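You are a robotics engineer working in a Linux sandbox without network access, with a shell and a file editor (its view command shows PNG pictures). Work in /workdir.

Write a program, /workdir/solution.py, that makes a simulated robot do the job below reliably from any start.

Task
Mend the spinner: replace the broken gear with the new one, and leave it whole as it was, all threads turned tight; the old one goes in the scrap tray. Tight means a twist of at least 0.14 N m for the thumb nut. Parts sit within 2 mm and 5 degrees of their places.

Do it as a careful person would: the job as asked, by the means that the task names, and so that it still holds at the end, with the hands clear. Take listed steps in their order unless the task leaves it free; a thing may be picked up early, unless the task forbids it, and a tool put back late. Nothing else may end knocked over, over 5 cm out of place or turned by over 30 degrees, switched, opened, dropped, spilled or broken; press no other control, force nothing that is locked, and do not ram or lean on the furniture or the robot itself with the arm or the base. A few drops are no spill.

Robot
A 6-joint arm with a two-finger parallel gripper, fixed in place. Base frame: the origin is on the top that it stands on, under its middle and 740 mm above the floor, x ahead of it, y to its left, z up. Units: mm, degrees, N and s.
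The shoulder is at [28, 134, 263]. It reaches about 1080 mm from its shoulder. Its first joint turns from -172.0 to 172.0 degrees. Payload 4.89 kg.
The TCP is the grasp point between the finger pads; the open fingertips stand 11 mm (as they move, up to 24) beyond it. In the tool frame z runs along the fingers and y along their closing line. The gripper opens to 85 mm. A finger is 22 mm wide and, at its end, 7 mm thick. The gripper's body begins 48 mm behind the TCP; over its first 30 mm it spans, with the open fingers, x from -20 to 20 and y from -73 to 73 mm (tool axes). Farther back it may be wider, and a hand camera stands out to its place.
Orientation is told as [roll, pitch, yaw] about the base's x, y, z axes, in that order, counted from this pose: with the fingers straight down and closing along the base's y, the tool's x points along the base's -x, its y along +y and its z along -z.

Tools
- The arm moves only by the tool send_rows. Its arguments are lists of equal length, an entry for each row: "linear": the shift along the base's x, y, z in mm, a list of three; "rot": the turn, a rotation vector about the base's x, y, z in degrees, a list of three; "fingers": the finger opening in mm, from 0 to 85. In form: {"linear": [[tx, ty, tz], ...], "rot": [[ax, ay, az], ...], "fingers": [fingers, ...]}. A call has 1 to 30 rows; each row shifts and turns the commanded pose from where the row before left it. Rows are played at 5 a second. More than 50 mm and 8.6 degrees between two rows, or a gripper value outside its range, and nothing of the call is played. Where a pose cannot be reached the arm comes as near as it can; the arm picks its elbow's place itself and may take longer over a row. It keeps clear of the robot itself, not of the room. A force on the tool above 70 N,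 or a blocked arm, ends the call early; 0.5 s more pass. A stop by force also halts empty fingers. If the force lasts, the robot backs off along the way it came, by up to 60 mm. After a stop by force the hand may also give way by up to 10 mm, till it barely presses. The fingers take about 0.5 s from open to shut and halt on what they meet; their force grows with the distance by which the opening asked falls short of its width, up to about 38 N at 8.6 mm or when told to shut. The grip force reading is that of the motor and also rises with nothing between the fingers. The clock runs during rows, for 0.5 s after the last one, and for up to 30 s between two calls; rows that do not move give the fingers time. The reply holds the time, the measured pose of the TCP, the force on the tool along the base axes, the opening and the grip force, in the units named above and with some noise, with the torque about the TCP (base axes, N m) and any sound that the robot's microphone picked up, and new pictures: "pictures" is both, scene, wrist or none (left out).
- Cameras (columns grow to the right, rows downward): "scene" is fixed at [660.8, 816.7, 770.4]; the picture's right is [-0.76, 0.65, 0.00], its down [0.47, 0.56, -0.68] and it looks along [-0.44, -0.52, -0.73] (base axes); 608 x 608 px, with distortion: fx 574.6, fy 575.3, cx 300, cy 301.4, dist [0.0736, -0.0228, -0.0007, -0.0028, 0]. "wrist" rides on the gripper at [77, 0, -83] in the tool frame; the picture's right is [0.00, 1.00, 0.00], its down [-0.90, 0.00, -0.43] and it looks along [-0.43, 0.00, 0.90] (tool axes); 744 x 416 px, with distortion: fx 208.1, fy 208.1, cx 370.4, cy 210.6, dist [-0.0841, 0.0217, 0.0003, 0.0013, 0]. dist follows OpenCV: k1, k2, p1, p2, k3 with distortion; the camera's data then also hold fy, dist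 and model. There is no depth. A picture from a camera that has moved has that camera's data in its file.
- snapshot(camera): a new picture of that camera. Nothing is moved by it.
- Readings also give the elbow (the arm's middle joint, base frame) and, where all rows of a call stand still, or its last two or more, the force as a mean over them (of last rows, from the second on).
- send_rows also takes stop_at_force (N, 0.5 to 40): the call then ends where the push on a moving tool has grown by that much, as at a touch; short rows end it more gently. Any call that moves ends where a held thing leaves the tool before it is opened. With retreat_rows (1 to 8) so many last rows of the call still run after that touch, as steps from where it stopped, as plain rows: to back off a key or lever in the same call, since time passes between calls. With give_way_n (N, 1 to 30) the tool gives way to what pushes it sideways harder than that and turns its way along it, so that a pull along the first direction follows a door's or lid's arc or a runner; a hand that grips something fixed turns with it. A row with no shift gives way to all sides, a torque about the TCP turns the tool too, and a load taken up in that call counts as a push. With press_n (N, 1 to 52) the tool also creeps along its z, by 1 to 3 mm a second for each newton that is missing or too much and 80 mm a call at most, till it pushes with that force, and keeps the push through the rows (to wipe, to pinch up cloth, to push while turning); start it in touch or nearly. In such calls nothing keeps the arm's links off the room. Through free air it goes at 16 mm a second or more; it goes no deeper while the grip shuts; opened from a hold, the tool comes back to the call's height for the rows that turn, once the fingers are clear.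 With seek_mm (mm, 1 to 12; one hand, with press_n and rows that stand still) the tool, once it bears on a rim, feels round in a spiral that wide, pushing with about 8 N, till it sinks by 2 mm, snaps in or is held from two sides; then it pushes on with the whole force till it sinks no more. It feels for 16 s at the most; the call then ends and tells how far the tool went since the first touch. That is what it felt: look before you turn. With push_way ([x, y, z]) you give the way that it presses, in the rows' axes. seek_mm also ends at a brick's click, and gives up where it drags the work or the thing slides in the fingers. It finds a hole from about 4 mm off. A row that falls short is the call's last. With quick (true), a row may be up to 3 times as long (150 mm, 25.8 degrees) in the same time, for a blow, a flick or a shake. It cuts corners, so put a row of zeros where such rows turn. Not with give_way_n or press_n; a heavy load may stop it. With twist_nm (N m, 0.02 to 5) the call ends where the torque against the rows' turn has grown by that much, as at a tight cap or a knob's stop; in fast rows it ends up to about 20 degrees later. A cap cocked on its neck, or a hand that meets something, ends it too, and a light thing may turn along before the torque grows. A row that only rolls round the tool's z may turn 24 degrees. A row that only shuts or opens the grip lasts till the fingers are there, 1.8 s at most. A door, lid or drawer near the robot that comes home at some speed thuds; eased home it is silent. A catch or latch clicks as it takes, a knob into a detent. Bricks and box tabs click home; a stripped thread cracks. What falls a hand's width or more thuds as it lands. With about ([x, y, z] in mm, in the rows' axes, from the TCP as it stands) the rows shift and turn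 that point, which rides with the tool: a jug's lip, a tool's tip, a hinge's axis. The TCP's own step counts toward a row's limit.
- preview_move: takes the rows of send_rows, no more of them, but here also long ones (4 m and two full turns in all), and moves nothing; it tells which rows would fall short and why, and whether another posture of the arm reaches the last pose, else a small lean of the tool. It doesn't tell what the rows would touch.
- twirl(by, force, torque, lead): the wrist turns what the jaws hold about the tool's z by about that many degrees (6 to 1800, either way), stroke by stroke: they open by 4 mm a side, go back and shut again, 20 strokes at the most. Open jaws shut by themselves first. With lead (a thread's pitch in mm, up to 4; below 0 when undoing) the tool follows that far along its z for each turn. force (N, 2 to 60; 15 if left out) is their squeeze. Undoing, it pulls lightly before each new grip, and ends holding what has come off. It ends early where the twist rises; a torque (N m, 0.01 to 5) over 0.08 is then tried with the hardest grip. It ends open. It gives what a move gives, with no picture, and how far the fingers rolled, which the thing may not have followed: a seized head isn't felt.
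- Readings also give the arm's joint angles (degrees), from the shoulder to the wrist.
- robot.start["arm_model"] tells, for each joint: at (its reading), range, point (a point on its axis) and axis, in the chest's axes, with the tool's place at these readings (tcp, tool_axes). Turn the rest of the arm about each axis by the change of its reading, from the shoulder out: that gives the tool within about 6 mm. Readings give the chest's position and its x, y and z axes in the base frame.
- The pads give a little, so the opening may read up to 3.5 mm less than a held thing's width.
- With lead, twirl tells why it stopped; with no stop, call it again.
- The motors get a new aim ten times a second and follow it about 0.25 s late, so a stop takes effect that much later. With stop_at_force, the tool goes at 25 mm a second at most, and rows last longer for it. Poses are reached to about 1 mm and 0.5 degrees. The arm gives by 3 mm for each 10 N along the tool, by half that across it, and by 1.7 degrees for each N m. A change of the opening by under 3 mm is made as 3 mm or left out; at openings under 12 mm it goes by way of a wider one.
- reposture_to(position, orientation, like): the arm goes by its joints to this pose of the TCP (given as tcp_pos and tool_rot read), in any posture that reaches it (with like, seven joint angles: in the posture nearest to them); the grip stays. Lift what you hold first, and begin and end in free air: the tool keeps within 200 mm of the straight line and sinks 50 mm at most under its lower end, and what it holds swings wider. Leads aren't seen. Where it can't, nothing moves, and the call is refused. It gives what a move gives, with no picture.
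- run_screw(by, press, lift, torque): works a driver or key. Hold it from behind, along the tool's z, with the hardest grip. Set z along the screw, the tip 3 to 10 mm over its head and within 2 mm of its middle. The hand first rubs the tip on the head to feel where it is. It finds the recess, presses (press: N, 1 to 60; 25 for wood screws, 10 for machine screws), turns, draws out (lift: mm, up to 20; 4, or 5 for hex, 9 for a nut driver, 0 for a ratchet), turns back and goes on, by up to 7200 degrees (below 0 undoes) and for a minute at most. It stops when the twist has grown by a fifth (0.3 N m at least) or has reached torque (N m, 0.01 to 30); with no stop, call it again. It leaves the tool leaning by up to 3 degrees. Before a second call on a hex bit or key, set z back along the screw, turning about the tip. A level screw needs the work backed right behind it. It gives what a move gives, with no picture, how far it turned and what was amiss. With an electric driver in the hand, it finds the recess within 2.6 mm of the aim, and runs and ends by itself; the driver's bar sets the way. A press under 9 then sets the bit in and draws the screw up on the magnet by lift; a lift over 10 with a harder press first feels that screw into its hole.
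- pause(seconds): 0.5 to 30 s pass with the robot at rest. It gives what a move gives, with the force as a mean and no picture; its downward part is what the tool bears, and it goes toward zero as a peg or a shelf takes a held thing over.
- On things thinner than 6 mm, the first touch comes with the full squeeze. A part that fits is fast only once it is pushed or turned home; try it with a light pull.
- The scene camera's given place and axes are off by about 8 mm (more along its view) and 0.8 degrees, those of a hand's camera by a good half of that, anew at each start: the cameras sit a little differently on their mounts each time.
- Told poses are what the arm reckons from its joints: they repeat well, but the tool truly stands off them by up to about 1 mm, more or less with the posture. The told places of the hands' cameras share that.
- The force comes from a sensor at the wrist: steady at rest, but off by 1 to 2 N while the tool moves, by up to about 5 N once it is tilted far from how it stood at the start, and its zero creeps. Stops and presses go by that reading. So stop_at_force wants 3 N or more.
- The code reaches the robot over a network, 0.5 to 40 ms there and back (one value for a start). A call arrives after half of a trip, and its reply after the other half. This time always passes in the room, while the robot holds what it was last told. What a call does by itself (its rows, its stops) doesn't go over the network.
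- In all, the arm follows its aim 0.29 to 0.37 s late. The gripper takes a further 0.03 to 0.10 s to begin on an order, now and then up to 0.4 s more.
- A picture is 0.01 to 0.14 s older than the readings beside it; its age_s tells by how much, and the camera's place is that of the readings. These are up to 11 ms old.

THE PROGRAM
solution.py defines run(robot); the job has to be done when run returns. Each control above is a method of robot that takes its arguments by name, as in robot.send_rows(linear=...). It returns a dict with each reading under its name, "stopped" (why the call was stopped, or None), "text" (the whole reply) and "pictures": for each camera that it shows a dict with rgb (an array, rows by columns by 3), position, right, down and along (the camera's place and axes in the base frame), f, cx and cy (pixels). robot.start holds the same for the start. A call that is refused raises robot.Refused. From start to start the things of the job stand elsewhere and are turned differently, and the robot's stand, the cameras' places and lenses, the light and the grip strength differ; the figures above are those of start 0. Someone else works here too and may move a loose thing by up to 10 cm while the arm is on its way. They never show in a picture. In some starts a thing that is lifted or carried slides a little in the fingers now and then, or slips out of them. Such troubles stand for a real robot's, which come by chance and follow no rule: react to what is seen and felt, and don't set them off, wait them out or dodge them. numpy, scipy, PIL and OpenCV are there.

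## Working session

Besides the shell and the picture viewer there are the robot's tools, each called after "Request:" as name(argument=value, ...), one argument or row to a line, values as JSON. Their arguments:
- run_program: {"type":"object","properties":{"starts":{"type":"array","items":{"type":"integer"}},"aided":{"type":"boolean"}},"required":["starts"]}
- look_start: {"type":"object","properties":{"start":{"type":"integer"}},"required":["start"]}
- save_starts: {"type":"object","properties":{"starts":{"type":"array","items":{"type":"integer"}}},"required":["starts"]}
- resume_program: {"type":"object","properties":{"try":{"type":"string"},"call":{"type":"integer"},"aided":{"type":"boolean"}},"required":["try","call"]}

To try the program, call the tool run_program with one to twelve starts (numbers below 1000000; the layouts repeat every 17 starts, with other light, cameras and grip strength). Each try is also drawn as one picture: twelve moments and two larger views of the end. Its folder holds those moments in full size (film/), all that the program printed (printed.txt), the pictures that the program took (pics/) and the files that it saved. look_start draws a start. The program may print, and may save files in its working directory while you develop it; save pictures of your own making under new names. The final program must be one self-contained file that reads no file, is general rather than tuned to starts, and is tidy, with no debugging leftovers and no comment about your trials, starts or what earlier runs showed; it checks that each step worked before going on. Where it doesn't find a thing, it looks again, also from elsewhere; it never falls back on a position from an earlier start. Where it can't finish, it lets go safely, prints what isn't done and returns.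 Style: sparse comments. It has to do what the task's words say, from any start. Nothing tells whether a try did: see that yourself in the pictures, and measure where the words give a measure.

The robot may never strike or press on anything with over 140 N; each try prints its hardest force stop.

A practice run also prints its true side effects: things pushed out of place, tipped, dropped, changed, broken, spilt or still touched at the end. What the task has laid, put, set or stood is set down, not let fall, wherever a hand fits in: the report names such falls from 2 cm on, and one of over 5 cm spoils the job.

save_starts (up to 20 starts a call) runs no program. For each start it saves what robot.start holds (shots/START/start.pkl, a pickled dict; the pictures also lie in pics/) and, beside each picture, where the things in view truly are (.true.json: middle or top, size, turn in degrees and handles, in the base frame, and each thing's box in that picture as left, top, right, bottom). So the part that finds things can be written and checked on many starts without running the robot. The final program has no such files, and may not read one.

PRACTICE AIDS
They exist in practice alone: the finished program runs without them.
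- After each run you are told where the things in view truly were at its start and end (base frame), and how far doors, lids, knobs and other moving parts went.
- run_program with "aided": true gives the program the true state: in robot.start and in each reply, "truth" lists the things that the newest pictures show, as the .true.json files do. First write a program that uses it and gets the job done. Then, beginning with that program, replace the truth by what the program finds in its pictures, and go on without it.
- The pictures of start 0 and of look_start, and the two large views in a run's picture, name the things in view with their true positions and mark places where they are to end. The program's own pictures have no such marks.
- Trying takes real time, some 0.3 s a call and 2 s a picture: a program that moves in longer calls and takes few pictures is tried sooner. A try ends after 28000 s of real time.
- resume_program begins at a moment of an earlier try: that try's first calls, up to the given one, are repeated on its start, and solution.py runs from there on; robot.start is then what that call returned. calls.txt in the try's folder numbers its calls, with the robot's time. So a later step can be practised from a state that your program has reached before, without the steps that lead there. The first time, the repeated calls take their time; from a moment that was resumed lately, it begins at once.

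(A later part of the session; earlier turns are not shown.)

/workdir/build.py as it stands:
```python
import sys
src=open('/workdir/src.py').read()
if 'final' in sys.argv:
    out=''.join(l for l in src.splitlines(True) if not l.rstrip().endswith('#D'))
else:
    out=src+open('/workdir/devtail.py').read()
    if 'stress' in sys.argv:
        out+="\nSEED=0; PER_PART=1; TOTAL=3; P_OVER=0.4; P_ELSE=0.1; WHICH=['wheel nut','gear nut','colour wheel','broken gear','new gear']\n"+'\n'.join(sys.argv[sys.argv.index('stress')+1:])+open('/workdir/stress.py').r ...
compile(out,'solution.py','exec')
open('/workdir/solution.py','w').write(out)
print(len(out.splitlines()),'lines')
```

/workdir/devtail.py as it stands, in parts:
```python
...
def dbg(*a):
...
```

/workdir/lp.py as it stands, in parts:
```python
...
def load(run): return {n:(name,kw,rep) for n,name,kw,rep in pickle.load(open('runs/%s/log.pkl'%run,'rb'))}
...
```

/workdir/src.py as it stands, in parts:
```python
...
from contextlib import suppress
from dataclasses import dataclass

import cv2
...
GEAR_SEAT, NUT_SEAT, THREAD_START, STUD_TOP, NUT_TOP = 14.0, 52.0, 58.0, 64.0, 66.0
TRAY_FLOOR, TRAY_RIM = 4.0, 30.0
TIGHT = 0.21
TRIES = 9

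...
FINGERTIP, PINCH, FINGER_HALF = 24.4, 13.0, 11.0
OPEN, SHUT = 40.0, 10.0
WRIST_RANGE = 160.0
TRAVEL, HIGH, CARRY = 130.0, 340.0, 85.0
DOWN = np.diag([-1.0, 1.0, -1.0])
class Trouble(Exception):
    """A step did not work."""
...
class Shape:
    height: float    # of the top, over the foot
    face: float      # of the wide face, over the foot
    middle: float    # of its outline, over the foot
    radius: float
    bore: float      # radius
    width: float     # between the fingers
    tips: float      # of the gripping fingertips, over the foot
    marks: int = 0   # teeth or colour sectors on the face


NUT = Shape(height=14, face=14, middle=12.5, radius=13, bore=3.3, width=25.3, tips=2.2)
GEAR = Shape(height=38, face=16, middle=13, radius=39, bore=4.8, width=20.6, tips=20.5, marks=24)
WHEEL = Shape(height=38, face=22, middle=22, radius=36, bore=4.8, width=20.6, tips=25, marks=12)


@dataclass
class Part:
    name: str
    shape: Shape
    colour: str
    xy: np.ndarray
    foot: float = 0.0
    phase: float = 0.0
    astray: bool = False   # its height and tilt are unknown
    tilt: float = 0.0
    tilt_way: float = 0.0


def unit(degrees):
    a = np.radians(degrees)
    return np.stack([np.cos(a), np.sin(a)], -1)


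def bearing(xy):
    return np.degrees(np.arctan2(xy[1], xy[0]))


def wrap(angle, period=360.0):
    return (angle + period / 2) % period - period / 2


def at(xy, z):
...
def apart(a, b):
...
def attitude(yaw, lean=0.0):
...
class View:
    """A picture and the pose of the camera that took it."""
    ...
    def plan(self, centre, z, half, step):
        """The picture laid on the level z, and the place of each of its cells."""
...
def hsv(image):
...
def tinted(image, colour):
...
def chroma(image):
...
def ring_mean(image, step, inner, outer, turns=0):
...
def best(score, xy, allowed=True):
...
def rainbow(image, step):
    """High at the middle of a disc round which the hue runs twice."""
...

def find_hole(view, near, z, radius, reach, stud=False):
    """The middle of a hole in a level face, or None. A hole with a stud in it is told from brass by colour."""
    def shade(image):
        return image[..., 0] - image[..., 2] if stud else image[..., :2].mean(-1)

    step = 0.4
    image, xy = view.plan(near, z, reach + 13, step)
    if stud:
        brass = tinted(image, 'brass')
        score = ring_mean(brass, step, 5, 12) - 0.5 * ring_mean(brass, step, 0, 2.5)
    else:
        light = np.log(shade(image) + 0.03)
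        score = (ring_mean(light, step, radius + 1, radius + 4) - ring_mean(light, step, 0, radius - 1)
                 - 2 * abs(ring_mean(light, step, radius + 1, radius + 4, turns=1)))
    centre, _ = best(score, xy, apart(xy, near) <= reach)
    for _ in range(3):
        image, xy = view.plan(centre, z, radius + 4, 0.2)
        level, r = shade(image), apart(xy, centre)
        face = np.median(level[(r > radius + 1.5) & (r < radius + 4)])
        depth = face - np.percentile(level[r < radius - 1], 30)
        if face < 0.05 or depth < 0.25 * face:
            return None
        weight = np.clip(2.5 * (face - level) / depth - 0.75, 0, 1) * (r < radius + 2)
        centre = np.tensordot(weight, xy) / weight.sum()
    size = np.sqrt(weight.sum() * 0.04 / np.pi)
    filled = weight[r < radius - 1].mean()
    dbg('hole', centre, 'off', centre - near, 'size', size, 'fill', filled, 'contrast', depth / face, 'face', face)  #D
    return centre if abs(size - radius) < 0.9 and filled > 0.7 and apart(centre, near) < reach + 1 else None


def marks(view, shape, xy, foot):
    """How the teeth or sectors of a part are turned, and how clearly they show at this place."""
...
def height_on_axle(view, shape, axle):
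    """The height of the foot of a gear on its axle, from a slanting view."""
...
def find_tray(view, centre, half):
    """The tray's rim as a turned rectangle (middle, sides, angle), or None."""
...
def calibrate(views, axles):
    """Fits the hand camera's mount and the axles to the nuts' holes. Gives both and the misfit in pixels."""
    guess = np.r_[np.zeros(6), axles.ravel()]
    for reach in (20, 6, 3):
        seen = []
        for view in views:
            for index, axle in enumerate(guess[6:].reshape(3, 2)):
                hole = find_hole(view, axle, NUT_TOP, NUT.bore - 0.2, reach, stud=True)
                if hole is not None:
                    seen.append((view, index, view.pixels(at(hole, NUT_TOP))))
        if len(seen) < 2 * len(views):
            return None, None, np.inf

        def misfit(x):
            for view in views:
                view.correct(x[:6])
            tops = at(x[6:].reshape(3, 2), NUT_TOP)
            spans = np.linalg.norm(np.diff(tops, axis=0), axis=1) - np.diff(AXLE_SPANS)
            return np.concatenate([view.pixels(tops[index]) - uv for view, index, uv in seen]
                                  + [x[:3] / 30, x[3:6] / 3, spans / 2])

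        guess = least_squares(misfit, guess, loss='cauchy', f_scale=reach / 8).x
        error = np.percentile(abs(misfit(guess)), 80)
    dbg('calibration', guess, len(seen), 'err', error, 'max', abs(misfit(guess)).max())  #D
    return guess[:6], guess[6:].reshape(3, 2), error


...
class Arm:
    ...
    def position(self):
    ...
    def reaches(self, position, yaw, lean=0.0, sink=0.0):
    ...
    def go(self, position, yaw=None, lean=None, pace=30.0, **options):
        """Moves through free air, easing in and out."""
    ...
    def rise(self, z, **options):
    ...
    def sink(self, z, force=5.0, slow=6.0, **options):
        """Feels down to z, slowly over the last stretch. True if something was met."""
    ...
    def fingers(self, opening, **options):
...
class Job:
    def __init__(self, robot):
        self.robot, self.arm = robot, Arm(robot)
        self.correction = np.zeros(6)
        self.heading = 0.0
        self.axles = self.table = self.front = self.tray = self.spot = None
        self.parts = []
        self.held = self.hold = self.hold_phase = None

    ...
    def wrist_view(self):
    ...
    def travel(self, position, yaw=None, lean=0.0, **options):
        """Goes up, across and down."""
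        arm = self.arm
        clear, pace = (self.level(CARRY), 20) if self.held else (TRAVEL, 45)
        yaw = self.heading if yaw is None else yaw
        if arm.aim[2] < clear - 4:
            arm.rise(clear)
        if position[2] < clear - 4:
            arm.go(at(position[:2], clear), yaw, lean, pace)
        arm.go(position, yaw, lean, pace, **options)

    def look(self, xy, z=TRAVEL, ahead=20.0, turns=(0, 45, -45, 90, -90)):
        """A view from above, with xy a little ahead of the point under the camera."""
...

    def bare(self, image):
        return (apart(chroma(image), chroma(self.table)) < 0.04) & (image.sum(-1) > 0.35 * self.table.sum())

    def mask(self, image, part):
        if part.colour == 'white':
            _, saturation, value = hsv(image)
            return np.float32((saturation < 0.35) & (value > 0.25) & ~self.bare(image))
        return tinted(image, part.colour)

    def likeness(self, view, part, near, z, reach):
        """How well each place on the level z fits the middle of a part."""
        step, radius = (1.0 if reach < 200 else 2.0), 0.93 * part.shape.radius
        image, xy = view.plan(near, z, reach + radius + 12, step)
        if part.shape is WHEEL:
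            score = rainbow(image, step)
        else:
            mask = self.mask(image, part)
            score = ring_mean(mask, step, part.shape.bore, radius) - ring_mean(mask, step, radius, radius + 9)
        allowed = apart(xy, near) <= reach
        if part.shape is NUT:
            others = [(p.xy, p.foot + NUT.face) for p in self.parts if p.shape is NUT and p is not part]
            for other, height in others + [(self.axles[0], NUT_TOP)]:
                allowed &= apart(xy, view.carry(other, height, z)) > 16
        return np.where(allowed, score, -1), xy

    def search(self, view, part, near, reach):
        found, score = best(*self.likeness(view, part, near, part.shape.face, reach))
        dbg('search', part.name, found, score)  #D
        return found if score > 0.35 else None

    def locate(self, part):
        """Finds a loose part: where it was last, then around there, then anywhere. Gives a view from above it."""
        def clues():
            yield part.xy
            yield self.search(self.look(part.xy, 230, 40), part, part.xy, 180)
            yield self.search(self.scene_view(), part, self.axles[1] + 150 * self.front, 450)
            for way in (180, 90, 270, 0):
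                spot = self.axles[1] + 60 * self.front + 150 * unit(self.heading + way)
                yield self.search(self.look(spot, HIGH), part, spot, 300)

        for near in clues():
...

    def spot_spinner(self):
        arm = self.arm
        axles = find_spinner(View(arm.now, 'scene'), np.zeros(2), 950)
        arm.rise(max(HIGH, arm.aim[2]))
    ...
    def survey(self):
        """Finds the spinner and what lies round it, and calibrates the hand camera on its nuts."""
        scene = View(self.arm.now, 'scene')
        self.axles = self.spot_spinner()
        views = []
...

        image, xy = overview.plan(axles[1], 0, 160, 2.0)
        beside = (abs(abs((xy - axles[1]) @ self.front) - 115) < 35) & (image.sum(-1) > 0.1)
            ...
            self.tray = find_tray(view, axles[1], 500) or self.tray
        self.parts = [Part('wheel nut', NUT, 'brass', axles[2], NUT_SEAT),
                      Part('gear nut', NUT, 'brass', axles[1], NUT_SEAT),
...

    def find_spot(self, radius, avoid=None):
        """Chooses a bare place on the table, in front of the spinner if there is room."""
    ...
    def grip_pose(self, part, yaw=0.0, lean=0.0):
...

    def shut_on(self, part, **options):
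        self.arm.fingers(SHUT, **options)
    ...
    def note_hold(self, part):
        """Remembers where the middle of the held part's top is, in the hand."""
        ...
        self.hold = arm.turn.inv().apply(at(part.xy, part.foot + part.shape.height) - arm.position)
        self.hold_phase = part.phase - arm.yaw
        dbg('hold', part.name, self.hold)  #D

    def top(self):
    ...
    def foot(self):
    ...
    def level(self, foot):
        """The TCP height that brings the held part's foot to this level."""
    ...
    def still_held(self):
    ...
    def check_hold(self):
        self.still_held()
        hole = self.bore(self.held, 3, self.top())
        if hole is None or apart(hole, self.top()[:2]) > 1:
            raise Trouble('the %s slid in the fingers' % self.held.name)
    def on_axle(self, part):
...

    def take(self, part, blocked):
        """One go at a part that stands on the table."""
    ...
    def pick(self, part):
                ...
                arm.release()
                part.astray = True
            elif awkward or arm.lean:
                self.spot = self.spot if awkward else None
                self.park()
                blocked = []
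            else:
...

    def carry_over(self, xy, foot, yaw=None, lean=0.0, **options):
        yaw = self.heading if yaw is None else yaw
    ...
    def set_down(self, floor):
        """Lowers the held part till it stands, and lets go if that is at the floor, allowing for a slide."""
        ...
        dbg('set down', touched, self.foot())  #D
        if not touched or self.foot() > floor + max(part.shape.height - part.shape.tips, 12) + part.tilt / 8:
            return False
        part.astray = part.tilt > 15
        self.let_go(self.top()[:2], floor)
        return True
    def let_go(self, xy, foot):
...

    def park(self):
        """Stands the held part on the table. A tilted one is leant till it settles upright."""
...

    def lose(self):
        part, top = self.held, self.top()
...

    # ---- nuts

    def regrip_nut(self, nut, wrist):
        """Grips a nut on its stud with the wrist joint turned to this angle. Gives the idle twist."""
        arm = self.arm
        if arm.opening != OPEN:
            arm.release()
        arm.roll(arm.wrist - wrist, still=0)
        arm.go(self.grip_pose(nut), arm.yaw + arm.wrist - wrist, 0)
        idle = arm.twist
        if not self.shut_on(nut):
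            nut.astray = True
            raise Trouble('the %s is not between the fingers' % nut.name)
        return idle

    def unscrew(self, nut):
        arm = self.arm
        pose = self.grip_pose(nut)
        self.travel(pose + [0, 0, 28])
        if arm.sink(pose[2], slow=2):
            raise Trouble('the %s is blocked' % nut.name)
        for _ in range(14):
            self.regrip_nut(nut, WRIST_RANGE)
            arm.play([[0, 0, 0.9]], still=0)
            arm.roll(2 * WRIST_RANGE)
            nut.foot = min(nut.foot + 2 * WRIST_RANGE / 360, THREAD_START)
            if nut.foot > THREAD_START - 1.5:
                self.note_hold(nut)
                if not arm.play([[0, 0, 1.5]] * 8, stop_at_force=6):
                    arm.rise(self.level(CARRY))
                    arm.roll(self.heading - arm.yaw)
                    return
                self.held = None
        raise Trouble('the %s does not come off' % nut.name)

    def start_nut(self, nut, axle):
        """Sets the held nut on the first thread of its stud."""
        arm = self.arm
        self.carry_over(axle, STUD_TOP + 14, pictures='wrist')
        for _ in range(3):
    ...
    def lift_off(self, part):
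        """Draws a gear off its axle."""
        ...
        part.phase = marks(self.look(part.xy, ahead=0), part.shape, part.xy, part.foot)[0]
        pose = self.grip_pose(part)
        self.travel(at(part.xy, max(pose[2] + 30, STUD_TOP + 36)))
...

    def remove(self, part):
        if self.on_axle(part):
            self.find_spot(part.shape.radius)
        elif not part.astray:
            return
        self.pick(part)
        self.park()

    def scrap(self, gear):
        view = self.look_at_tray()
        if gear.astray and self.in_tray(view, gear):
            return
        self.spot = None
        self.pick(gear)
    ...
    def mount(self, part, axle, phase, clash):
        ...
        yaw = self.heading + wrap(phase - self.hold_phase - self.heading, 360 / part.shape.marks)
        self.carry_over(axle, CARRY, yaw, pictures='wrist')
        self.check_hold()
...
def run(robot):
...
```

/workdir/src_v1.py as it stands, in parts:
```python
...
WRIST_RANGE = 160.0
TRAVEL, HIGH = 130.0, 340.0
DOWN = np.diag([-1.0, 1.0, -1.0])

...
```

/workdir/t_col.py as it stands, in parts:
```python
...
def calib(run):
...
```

```bash
cd /workdir && cp src.py src_v3.py && python3 - <<'E'
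s=open('src.py').read()
def rep(a,b,n=1):
    global s
    assert s.count(a)==n,(a,s.count(a))
    s=s.replace(a,b)
def between(a,b,new):
    global s
    i=s.index(a); j=s.index(b,i); s=s[:i]+new+s[j:]
rep("from dataclasses import dataclass\n","from dataclasses import dataclass, field\n")
rep("TRIES = 9","TRIES = 12")
rep("TRAVEL, HIGH, CARRY = 130.0, 340.0, 85.0","TRAVEL, HIGH = 130.0, 340.0\nTURNING_LEAN = 40.0")
rep("""    marks: int = 0   # teeth or colour sectors on the face
""","""    marks: int = 0   # teeth or colour sectors on the face

    @property
    def play(self):
        \"\"\"How far it can slide in the fingers.\"\"\"
        return self.height - self.tips

    @property
    def carry(self):
        \"\"\"The height at which its foot clears the spinner.\"\"\"
        return NUT_TOP + self.play
""")
rep("""    tilt_way: float = 0.0
""","""    tilt_way: float = 0.0
    blocked: list = field(default_factory=list)   # yaws at which the fingers met something


@dataclass
class Grip:
    yaw: float = 0.0
    lean: float = 0.0
    shift: float = 0.0     # of the fingers, across their closing line

    def pose(self, part):
        lean = np.radians(abs(self.lean))
        z = part.foot + part.shape.tips + (FINGERTIP - PINCH) * np.cos(lean) + FINGER_HALF * np.sin(lean)
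        return at(part.xy, z) + attitude(self.yaw, self.lean).apply([self.shift, 0, PINCH])
""")
# holes
rep('''def find_hole(view, near, z, radius, reach, stud=False):
    """The middle of a hole in a level face, or None. A hole with a stud in it is told from brass by colour."""''',
'''def find_hole(view, near, z, radius, reach, stud=False):
    """The middle and radius of a hole in a level face, or Nones. One with a stud in it is told by colour."""''')
rep("""        if face < 0.05 or depth < 0.25 * face:
            return None
""","""        if face < 0.05 or depth < 0.25 * face:
            return None, None
""")
rep("""    return centre if abs(size - radius) < 0.9 and filled > 0.7 and apart(centre, near) < reach + 1 else None
""","""    good = abs(size - radius) < 0.9 and filled > 0.7 and apart(centre, near) < reach + 1
    return (centre, size) if good else (None, None)
""")
rep("hole = find_hole(view, axle, NUT_TOP","hole, _ = find_hole(view, axle, NUT_TOP")
rep("        self.axles = self.table = self.front = self.tray = self.spot = None\n","        self.axles = self.front = self.tray = self.spot = None\n        self.table_colour = self.wood_saturation = None\n")
rep("clear, pace = (self.level(CARRY), 20) if self.held","clear, pace = (self.level(self.held.shape.carry), 20) if self.held")
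between("    def bare(self, image):","    def spot_spinner",'''    def bare(self, image):
        table = self.table_colour
        return (apart(chroma(image), chroma(table)) < 0.04) & (image.sum(-1) > 0.35 * table.sum())

    def mask(self, image, part):
        hue, saturation, value = hsv(image)
        if part.colour == 'white':
            return np.float32((saturation < 0.35) & (value > 0.25) & ~self.bare(image))
        if part.colour == 'brass':
            glare = (value > 0.95) & (hue > 42) & (hue < 66) & (saturation > 0.3)
            return np.float32(glare | (hue > 28) & (hue < 51) & (saturation > self.wood_saturation + 0.13))
        return tinted(image, part.colour)

    def likeness(self, view, part, near, z, reach):
        """How well each place on the level z fits the middle of a part."""
        step, radius = (1.0 if reach < 200 else 2.0), 0.93 * part.shape.radius
        image, xy = view.plan(near, z, reach + radius + 20, step)
        if part.shape is WHEEL:
            score = rainbow(image, step)
        else:
            mask = self.mask(image, part)
            score = ring_mean(mask, step, part.shape.bore, radius) - ring_mean(mask, step, radius, radius + 9)
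        # Unlike the drawings on the leaflet, a real part lies on the table, in the tray or on the spinner.
        ground = ring_mean(self.bare(image) + tinted(image, 'red'), step, radius + 3, radius + 18)
        allowed = (apart(xy, near) <= reach) & ((ground > 0.25) | (apart(xy[..., None, :], self.axles).min(-1) < 85))
        if part.shape is NUT:
            others = [(p.xy, p.foot + NUT.face) for p in self.parts if p.shape is NUT and p is not part]
            for other, height in others + [(self.axles[0], NUT_TOP)]:
                allowed &= apart(xy, view.carry(other, height, z)) > 16
        return np.where(allowed, score, -1), xy

    def search(self, view, part, near, reach):
        found, score = best(*self.likeness(view, part, near, part.shape.face, reach))
        dbg('search', part.name, found, score)  #D
        return found if score > (0.45 if part.shape is NUT else 0.35) else None

    def locate(self, part):
        """Finds a loose part: where it was last, then around there, then anywhere. Gives a view from above it."""
        def clues():
            yield part.xy
            yield self.search(self.look(part.xy, 230, 40), part, part.xy, 180)
            for way in (180, 90, 270, 0):
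                spot = self.axles[1] + 40 * self.front + 170 * unit(self.heading + way)
                yield self.search(self.look(spot, HIGH), part, spot, 340)
            for axle in self.axles:
                yield self.search(self.look(axle), part, axle, 130)

        for near in clues():
            for _ in range(3 if near is not None else 0):
                view = self.look(near)
                found = self.search(view, part, near, 130)
                if found is None:
                    break
                if apart(found, near) < 15:
                    part.xy = found
                    return view
                near = found
        raise Trouble('the %s was not found' % part.name)

    def measure(self, part):
        """Finds out how high and how tilted a part lies. Gives a view from above it."""
        shape = part.shape
        above = self.locate(part)
        views = [above] + [self.look(part.xy, 145, 85, turns) for turns in ((55, 25, 0), (-55, -25, 0))]
        fits = []
        for z in np.arange(0, 76, 1.5):
            maps = [self.likeness(view, part, above.carry(part.xy, shape.face, z), z, 12) for view in views]
            xy, score = best(sum(m[0] for m in maps), maps[0][1])
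            fits.append((score, z, *xy))
        score, z, *xy = max(fits)
        part.xy, part.foot, part.tilt, part.astray = np.array(xy), z - shape.middle, 0.0, False
        axle = min(self.axles[1:], key=lambda a: apart(a, part.xy))
        if apart(axle, part.xy) < 5:
            part.xy = axle
            part.foot = THREAD_START if shape is NUT else height_on_axle(views[1], shape, axle)
        elif shape is NUT:
            self.nut_tilt(part, above, z)
        else:
            hub = shape.height - shape.middle
            hole, _ = find_hole(above, part.xy, z + hub, shape.bore, 18)
            if hole is not None:
                tilt = np.arcsin(min(apart(hole, part.xy) / hub, 1))
                part.tilt, part.tilt_way = np.degrees(tilt), bearing(hole - part.xy)
                part.xy, part.foot = hole, part.foot - hub * (1 - np.cos(tilt))
        dbg('measured', part.name, part.xy, 'foot', part.foot, 'tilt', part.tilt, part.tilt_way, 'score', score)  #D
        part.foot = part.foot if part.foot > 4 else 0.0
        part.tilt = part.tilt if part.tilt > 8 else 0.0
        return above

    def nut_tilt(self, nut, above, z):
        """Upside down, a nut shows the wider end of its hole; on its side, its outline is a T."""
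        image, cells = above.plan(nut.xy, z, 17, 0.5)
        outline = cells[(self.mask(image, nut) > 0) & (apart(cells, nut.xy) < 17)]
        sizes, ways = np.linalg.eigh(np.cov(outline.T)) if len(outline) > 100 else (np.ones(2), None)
        hole, size = find_hole(above, nut.xy, z + 3, NUT.bore, 4)
        if hole is not None and size > NUT.bore:
            nut.tilt, nut.foot = 180.0, nut.foot + BOSS
        elif hole is None and sizes[1] > 1.6 * sizes[0]:
            along, across = ((outline - outline.mean(0)) @ ways).T
            top = ways[:, 0] * np.sign(np.mean(along * across ** 2))
            dbg('side', sizes, np.mean(along * across ** 2))  #D
            nut.xy, nut.tilt, nut.tilt_way = outline.mean(0) + 1.4 * top, 90.0, bearing(top)
        elif hole is None:
            nut.tilt = 30.0

    def bore(self, part, reach, near=None):
        near = at(part.xy, part.foot + part.shape.height) if near is None else near
        return find_hole(self.wrist_view(), near[:2], near[2], part.shape.bore, reach)

''')
rep("TRAY_FLOOR, TRAY_RIM = 4.0, 30.0\n","BOARD, TRAY_FLOOR, TRAY_RIM = 12.0, 4.0, 30.0\n")
rep("GEAR = Shape(","BOSS = 4.0   # the narrow foot under a nut's head\nGEAR = Shape(")
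rep("""        scene = View(self.arm.now, 'scene')
        self.axles = self.spot_spinner()""","""        self.axles = self.spot_spinner()""")
between("        image, xy = overview.plan(axles[1], 0, 160, 2.0)","        self.parts = [Part('wheel nut'",'''        image, xy = overview.plan(axles[1], BOARD, 160, 2.0)
        across, along = abs((xy - axles[1]) @ self.front), (xy - axles[1]) @ unit(way)
        self.table_colour = np.median(image[(abs(across - 115) < 35) & (image.sum(-1) > 0.1)], 0)
        self.wood_saturation = np.median(hsv(image)[1][(abs(across - 52) < 8) & (abs(along - 50) < 50)])
        dbg('colours', self.table_colour, self.wood_saturation)  #D

        spot = axles[0] + 70 * self.front - 130 * unit(way)
        view = self.look(spot, 260, 10)
        self.tray = find_tray(view, spot, 300) or (spot, None, None)
        new = Part('new gear', GEAR, 'orange', spot)
        found = self.search(view, new, spot, 300)
        new.xy = spot if found is None else found
''')
between("    def find_spot(","    def shut_on",'''    def find_spot(self, shape, sides=None, offsets=None, leans=(0,)):
        """Chooses a bare place on the table: for a nut behind the spinner, far from the edges, if there is room."""
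        sides = sides or ((-112, 125) if shape is NUT else (125, -125))
        for side, offset in product(sides, offsets or (-70, 0, 70, -140, 140, -210)):
            wish = self.axles[1] + side * self.front + offset * unit(self.heading)
            if any(apart(wish, p.xy) < p.shape.radius + 10 for p in self.parts if p is not self.held):
                continue
            image, xy = self.look(wish, 160).plan(wish, 0, 130, 2.0)
            room = 2.0 * distance_transform_edt(cv2.medianBlur(np.uint8(self.bare(image)), 5))
            spot, score = best(-apart(xy, wish), xy, room >= shape.radius + (29 if shape is NUT else 15))
            dbg('spot', spot, score, room.max())  #D
            if score > -40 and all(self.arm.reaches(at(spot, TRAVEL), self.heading, lean, 100) for lean in leans):
                self.spot = spot
                return
        raise Trouble('there is no room on the table')

    # ---- holding

    def finger_room(self, part, view, grips):
        """For each grip, how far the open fingers stay from what is near a part, up to a margin that is enough."""
        corners = np.array([[part.xy + (x + grip.shift) * unit(grip.yaw) + y * unit(grip.yaw + 90)
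                             for x in (-FINGER_HALF, 0, FINGER_HALF) for y in (-34, -20, 20, 34)] for grip in grips])
        things = [(self.axles[0], 57, 30), (self.axles[0], 33, NUT_TOP)] + [(a, 5, STUD_TOP) for a in self.axles]
        for other in self.parts:
            if other is not part:
                things += [(other.xy, other.shape.radius, other.foot + other.shape.face),
                           (other.xy, 11, other.foot + other.shape.height)]
        rooms = [apart(corners, xy) - radius for xy, radius, top in things if top > part.foot + part.shape.tips]
        if part.shape is NUT and not part.foot:
            image, xy = view.plan(part.xy, 6, 60, 1.0)
            free = cv2.medianBlur(np.uint8(self.bare(image) | (apart(xy, part.xy) < 17)), 5)
            room = distance_transform_edt(free) - distance_transform_edt(1 - free)
            rooms.append(map_coordinates(room, np.moveaxis(corners - xy[0, 0], -1, 0)[::-1], order=1))
        return np.minimum(np.min(rooms, (0, 2)), 5)

    def stance(self, part, view):
        """A grip with room for the fingers, at the least lean with which the arm reaches a part."""
        yaws = self.heading + np.arange(-110, 111, 10)
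        if (part.xy - self.axles[1]) @ self.front < -60:
            # The camera is kept away from the leaflet.
            yaws = yaws[unit(yaws) @ self.front < 0.1]
        wanted = part.tilt_way if 0 < part.tilt < 180 else self.heading
        grips = [Grip(yaw, 0, shift) for shift in (0, 5, -5) for yaw in yaws
                 if all(abs(wrap(yaw - other, 180)) > 5 for other in part.blocked[-4:])]
        rooms = self.finger_room(part, view, grips)
        costs = [abs(grip.shift) / 3 + abs(wrap(grip.yaw - wanted, 180)) / 60 + abs(grip.yaw - self.heading) / 900
                 for grip in grips] - rooms
        order = np.argsort(costs)
        for lean in (0, 14, -14, 22, -22, 30, -30):
            for index in order[:30]:
                grip = replace(grips[index], lean=lean)
                pose = grip.pose(part)
                if self.arm.reaches(at(pose[:2], TRAVEL), grip.yaw, lean, TRAVEL - pose[2]):
                    dbg('stance', grip, 'room', rooms[index])  #D
                    return grip
        raise Trouble('the %s is out of reach' % part.name)

''')
rep("from dataclasses import dataclass, field\n","from dataclasses import dataclass, field, replace\nfrom itertools import product\n")
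rep("""        self.hold_phase = part.phase - arm.yaw
""","""        self.hold_phase = part.phase - arm.yaw
        part.blocked = []
""")
rep("hole = self.bore(self.held, 3, self.top())","hole, _ = self.bore(self.held, 3, self.top())")
between("    def take(self","    def carry_over",'''    def miss(self, part):
        part.astray = True
        raise Trouble('the %s could not be gripped' % part.name)

    def take(self, part, view, grip):
        """Grips a part that stands on the table, checking on the way down that it is still there."""
        arm, shape = self.arm, part.shape
        over = grip.pose(part) + [0, 0, shape.play + 10]
        self.travel(over + [0, 0, 20], grip.yaw)
        met = arm.sink(over[2], slow=2, pictures='wrist')
        hole, size = self.bore(part, 5)
        if met or hole is None:
            self.miss(part)
        part.xy = hole
        if shape is NUT and size > NUT.bore + 0.15:
            part.tilt = 180.0
            raise Trouble('the %s is upside down' % part.name)
        if shape.marks:
            part.phase = marks(view, shape, hole, part.foot)[0]
        if apart(arm.position[:2], hole) > 0.8:
            arm.go(at(hole, arm.aim[2]))
        if arm.sink(grip.pose(part)[2], slow=2, pictures='wrist'):
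            part.blocked.append(grip.yaw)
            self.miss(part)
        if self.bore(part, 2)[0] is None or not self.shut_on(part, pictures='wrist'):
            self.miss(part)
        hole, _ = self.bore(part, 2)
        if hole is None:
            self.miss(part)
        part.xy = self.spot = hole
        self.note_hold(part)

    def shift(self, part, grip):
        """Moves a part that lies awkwardly to the chosen spot."""
        arm, pose = self.arm, grip.pose(part)
        self.travel(at(pose[:2], max(TRAVEL, pose[2] + 35)), grip.yaw, grip.lean)
        if arm.sink(pose[2], 4, slow=14):
            part.blocked.append(grip.yaw)
            if arm.position[2] - pose[2] > part.shape.play - 4:
                self.miss(part)
            arm.play([[0, 0, 1]])
        arm.fingers(SHUT)
        if arm.width < SHUT + 2.5:
            self.miss(part)
        self.note_hold(part)
        part.astray = True
        arm.go(at(arm.aim[:2], self.level(part.shape.carry)), pace=8)
        righting = 0 if part.shape is NUT else -min(part.tilt, 25) * np.cos(np.radians(grip.yaw - part.tilt_way))
        self.park(grip.lean + righting)

    def take_off(self, part):
        return self.unscrew(part) if part.shape is NUT else self.lift_off(part)

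    def pick(self, part):
        """Gets a part into the upright hand, by way of a clear place if it lies awkwardly."""
        self.arm.opening = OPEN
        for _ in range(5):
            view = self.measure(part) if part.astray else None
            if self.on_axle(part):
                return self.take_off(part)
            view = view or self.locate(part)
            grip = self.stance(part, view)
            if part.tilt >= 90:
                self.right_nut(part, grip)
            elif part.foot or part.tilt or grip.lean or grip.shift or len(part.blocked) > 1:
                self.find_spot(part.shape)
                self.shift(part, grip)
            else:
                return self.take(part, view, grip)
        raise Trouble('the %s could not be taken' % part.name)

''')
rep("part.tilt >= 90:\n                self.right_nut","part.shape is NUT and part.tilt >= 90:\n                self.right_nut")
rep("""        if not touched or self.foot() > floor + max(part.shape.height - part.shape.tips, 12) + part.tilt / 8:
            return False
        part.astray = part.tilt > 15
""","""        if not touched or self.foot() > floor + part.shape.play + min(part.tilt, 45) / 5:
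            return False
""")
between("    def park(self)","    def lose",'''    def park(self, lean=0.0):
        """Stands the held part on the table."""
        part = self.held
        for _ in range(3):
            if self.spot is None:
                self.find_spot(part.shape)
            self.carry_over(self.spot, 35, lean=lean)
            if self.set_down(0):
                return
            self.spot = None
        raise Trouble('the %s could not be set down' % part.name)

''')
rep("""            self.still_held()
            self.park()
""","""            self.still_held()
            self.park(self.arm.lean)
""")
rep("    # ---- nuts\n",'''    # ---- nuts

    def right_nut(self, nut, grip):
        """Brings a nut that is upside down or on its side to open ground, and turns it up there."""
        self.find_spot(NUT, (140,), (-40, -100, 20, 80), (TURNING_LEAN, -TURNING_LEAN))
        self.shift(nut, grip)
        for _ in range(3):
            self.measure(nut)
            askew = wrap(nut.tilt_way - self.heading, 180) if nut.tilt == 90 else 0
            if nut.tilt < 90 or nut.foot or abs(askew) > 25 or apart(nut.xy, self.spot) > 35:
                return
            self.quarter_turn(nut, self.heading + askew)

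    def quarter_turn(self, nut, yaw):
        """Grips a nut's head with the hand leant one way, and sets it down with the hand leant the other."""
        arm, lean = self.arm, TURNING_LEAN
        if nut.tilt == 180 or unit(yaw) @ unit(nut.tilt_way) < 0:
            lean = -lean
        head = at(nut.xy, (NUT.height - BOSS) / 2 if nut.tilt == 180 else NUT.width / 2)
        depth, clearance = 2.5, 1.5
        cos, sin = unit(TURNING_LEAN)
        across = np.sign(lean) * ((head[2] - clearance - depth * cos) / sin - FINGER_HALF)
        pose = head + attitude(yaw, lean).apply([across, 0, FINGERTIP - depth])
        self.travel(at(pose[:2], TRAVEL), yaw, 0)
        arm.go(pose + [0, 0, 40], yaw, lean)
        nut.astray = True
        if arm.sink(pose[2], 4, slow=5):
            arm.play([[0, 0, 1]])
        if not self.shut_on(nut, pictures='both'):
            self.miss(nut)
        self.note_hold(nut)
        arm.rise(pose[2] + 22)
        arm.go(arm.aim, yaw, -lean)
        self.still_held()
        arm.sink(pose[2] - 4, 4, slow=12, pictures='both')
        self.let_go(self.top()[:2], 0.0)
''')
rep("arm.go(self.grip_pose(nut), arm.yaw","arm.go(Grip().pose(nut), arm.yaw")
rep("""        if not self.shut_on(nut):
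            nut.astray = True
            raise Trouble('the %s is not between the fingers' % nut.name)
""","""        if not self.shut_on(nut):
            self.miss(nut)
""")
rep("pose = self.grip_pose(nut)","pose = Grip().pose(nut)")
rep("pose = self.grip_pose(part)","pose = Grip().pose(part)")
rep("arm.rise(self.level(CARRY))","arm.rise(self.level(NUT.carry))")
rep("self.carry_over(axle, STUD_TOP + 14, pictures='wrist')","self.carry_over(axle, NUT.carry, pictures='wrist')")
rep("""            part.astray = True
            raise Trouble('the %s could not be gripped' % part.name)
        self.note_hold(part)
        arm.go(at(arm.aim[:2], self.level(CARRY)), pace=8)
""","""            self.miss(part)
        self.note_hold(part)
        arm.go(at(arm.aim[:2], self.level(part.shape.carry)), pace=8)
""")
between("    def remove(self","    def scrap",'''    def remove(self, part):
        """Gets a part off the spinner and onto the table."""
        self.arm.opening = OPEN
        view = self.measure(part) if part.astray else None
        if part.foot or (part.tilt and part.shape is not NUT):
            self.find_spot(part.shape)
            if self.on_axle(part):
                self.take_off(part)
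                self.park()
            else:
                self.shift(part, self.stance(part, view))

''')
rep("self.carry_over(axle, CARRY, yaw","self.carry_over(axle, part.shape.carry, yaw")
open('src.py','w').write(s)
E
grep -n "CARRY\|grip_pose\|self.table\b\|scene_view" src.py; python3 build.py
cat > t_nut.py <<'E'
from t_col import *
import sys
S.dbg=lambda *a:None
class R: start={'tcp_pos':[0,0,0],'tool_rot':[0,0,0]}
def job(run):
    a=load(run); cal,ax=calib(run); J=S.Job(R()); J.correction=cal; J.axles=ax; way=S.bearing(ax[2]-ax[0]); J.front=S.unit(way-90); J.heading=way
    n=[n for n in a if a[n][2].get('pictures',{}).get('wrist') is not None and a[n][2]['tcp_pos'][2]>300 and n<20][-1]
    image,xy=S.View(a[n][2],'wrist',cal).plan(ax[1],12,160,2.0)
    across,along=abs((xy-ax[1])@J.front),(xy-ax[1])@S.unit(way)
    J.table_colour=np.median(image[(abs(across-115)<35)&(image.sum(-1)>0.1)],0)
    J.wood_saturation=np.median(S.hsv(image)[1][(abs(across-52)<8)&(abs(along-50)<50)])
    return a,J
def one(run):
    a,J=job(run); nut=S.Part('n',S.NUT,'brass',J.axles[1]); TP=[];FP=[];SZ={0:[],180:[]}
    for n in a:
        r=a[n][2]
        if r.get('pictures',{}).get('wrist') is None or r['tcp_pos'][2]<120 or n>450: continue
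        v=S.View(r,'wrist',J.correction); near=v.place[:2]+20*S.unit(r['tool_rot'][2]); reach=130 if r['tcp_pos'][2]<150 else 180 if r['tcp_pos'][2]<300 else 340
        sc,xy=J.likeness(v,nut,near,14,reach); fp=sc.copy()
        for t in r['truth']:
            if t['name']=='thumb nut':
                c=np.array(t['centre']); p=v.carry(c[:2],c[2]+5,14); d=S.apart(xy,p); fp[d<22]=-1
                if S.apart(c[:2],J.axles[0])>5 and S.apart(p,near)<45 and r['gripper_width']>35:
                    TP.append((sc[d<8].max(),n))
                    if r['tcp_pos'][2]<140 and c[2]<50 and S.apart(p,near)<18:
                        h,sz=S.find_hole(v,c[:2],c[2]+7,3.3,4); SZ.setdefault(t['tilt'],[]).append(sz or 0)
        p,s=S.best(fp,xy); FP.append((s,n,tuple(np.round([(p-J.axles[1])@S.unit(J.heading),(p-J.axles[1])@J.front]).tolist())))
    return '%s wood %.2f TP min %s FP max %s sizes %s'%(run[4:],J.wood_saturation,[(round(float(x),2),n) for x,n in sorted(TP)[:2]],[(round(float(x),2),n,p) for x,n,p in sorted(FP)[-2:]],{k:(round(float(min(x)),2),round(float(max(x)),2)) for k,x in SZ.items() if x})
if __name__=='__main__':
    from multiprocessing import Pool
    for l in Pool(6).map(one,sorted(r[5:] for r in glob.glob(sys.argv[1]))): print(l)
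E
python3 t_nut.py 'runs/01[23]_*'
```

```text
476:    def scene_view(self):
678:            yield self.scene_view(), 700
1202 lines
start0 wood 0.48 TP min [(0.44, 6), (0.48, 11)] FP max [(0.53, 130, (48.0, -25.0)), (0.64, 222, (111.0, -50.0))] sizes {0: (2.86, 2.93)}
start1 wood 0.48 TP min [(0.45, 6), (0.56, 11)] FP max [(0.5, 70, (74.0, 14.0)), (0.75, 192, (102.0, -45.0))] sizes {0: (2.87, 2.9)}
start11 wood 0.39 TP min [(0.49, 6), (0.53, 11)] FP max [(0.47, 143, (-94.0, -12.0)), (0.52, 257, (75.0, 4.0))] sizes {0: (2.83, 2.88)}
start12 wood 0.44 TP min [(0.51, 11), (0.52, 6)] FP max [(0.56, 129, (46.0, -25.0)), (0.7, 187, (108.0, -52.0))] sizes {0: (2.96, 3.02)}
start15 wood 0.50 TP min [(0.54, 11), (0.54, 6)] FP max [(0.79, 261, (67.0, 8.0)), (0.79, 14, (66.0, 11.0))] sizes {0: (2.93, 2.95)}
start16 wood 0.43 TP min [(0.48, 6), (0.49, 11)] FP max [(0.66, 70, (76.0, 11.0)), (0.71, 68, (76.0, 10.0))] sizes {0: (2.83, 2.86)}
start2 wood 0.57 TP min [(0.44, 6), (0.58, 11)] FP max [(0.65, 221, (101.0, -49.0)), (0.69, 206, (98.0, -47.0))] sizes {0: (2.77, 2.79)}
start3 wood 0.44 TP min [(0.5, 6), (0.53, 11)] FP max [(0.55, 194, (56.0, -24.0)), (0.69, 189, (104.0, -46.0))] sizes {0: (2.91, 2.94)}
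start5 wood 0.49 TP min [(0.35, 11), (0.51, 6)] FP max [(0.8, 68, (76.0, 10.0)), (0.81, 265, (68.0, 9.0))] sizes {0: (2.8, 2.85)}
start6 wood 0.51 TP min [(0.54, 6), (0.55, 11)] FP max [(0.58, 129, (48.0, -26.0)), (0.74, 186, (102.0, -47.0))] sizes {0: (2.92, 3.02)}
start7 wood 0.41 TP min [(0.45, 6), (0.51, 11)] FP max [(0.79, 139, (-53.0, 150.0)), (0.81, 70, (75.0, 9.0))] sizes {0: (2.93, 2.97)}
start9 wood 0.47 TP min [(0.53, 6), (0.53, 11)] FP max [(0.53, 14, (63.0, 11.0)), (0.55, 129, (48.0, -25.0))] sizes {}
start10 wood 0.49 TP min [(0.55, 6), (0.57, 11)] FP max [(0.57, 129, (48.0, -25.0)), (0.73, 240, (104.0, -56.0))] sizes {0: (2.81, 2.87)}
start13 wood 0.49 TP min [(0.49, 6), (0.51, 11)] FP max [(0.55, 130, (46.0, -25.0)), (0.69, 201, (105.0, -48.0))] sizes {0: (2.99, 3.01)}
start14 wood 0.42 TP min [(0.43, 6), (0.51, 11)] FP max [(0.92, 380, (-12.0, 159.0)), (0.93, 384, (68.0, 126.0))] sizes {0: (2.97, 2.97), 180: (3.48, 3.62)}
start17 wood 0.52 TP min [(0.47, 6), (0.6, 11)] FP max [(0.62, 222, (74.0, 27.0)), (0.65, 217, (108.0, -39.0))] sizes {0: (2.74, 2.76)}
start18 wood 0.55 TP min [(0.47, 6), (0.49, 11)] FP max [(0.59, 129, (47.0, -26.0)), (0.64, 191, (112.0, -50.0))] sizes {0: (3.05, 3.11)}
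start19 wood 0.40 TP min [(0.5, 6), (0.52, 11)] FP max [(0.48, 127, (-101.0, -12.0)), (0.73, 184, (103.0, -46.0))] sizes {0: (3.04, 3.05)}
start20 wood 0.47 TP min [(0.49, 6), (0.52, 11)] FP max [(0.68, 142, (-18.0, 105.0)), (0.74, 257, (50.0, 9.0))] sizes {0: (2.86, 2.9)}
start22 wood 0.47 TP min [(0.53, 6), (0.54, 11)] FP max [(0.37, 142, (47.0, -39.0)), (0.48, 233, (-100.0, -12.0))] sizes {}
start23 wood 0.52 TP min [(0.5, 6), (0.54, 11)] FP max [(0.61, 130, (48.0, -25.0)), (0.63, 184, (113.0, -42.0))] sizes {0: (2.77, 2.77)}
start4 wood 0.48 TP min [(0.54, 11), (0.54, 6)] FP max [(0.56, 129, (46.0, -26.0)), (0.75, 180, (104.0, -47.0))] sizes {0: (3.06, 3.07)}
start8 wood 0.38 TP min [(0.51, 6), (0.53, 11)] FP max [(0.43, 236, (-96.0, -15.0)), (0.47, 218, (-92.0, -17.0))] sizes {0: (2.87, 3.0)}
start9 wood 0.47 TP min [(0.53, 6), (0.53, 11)] FP max [(0.54, 280, (54.0, -29.0)), (0.75, 256, (104.0, -44.0))] sizes {0: (2.9, 2.94)}
```

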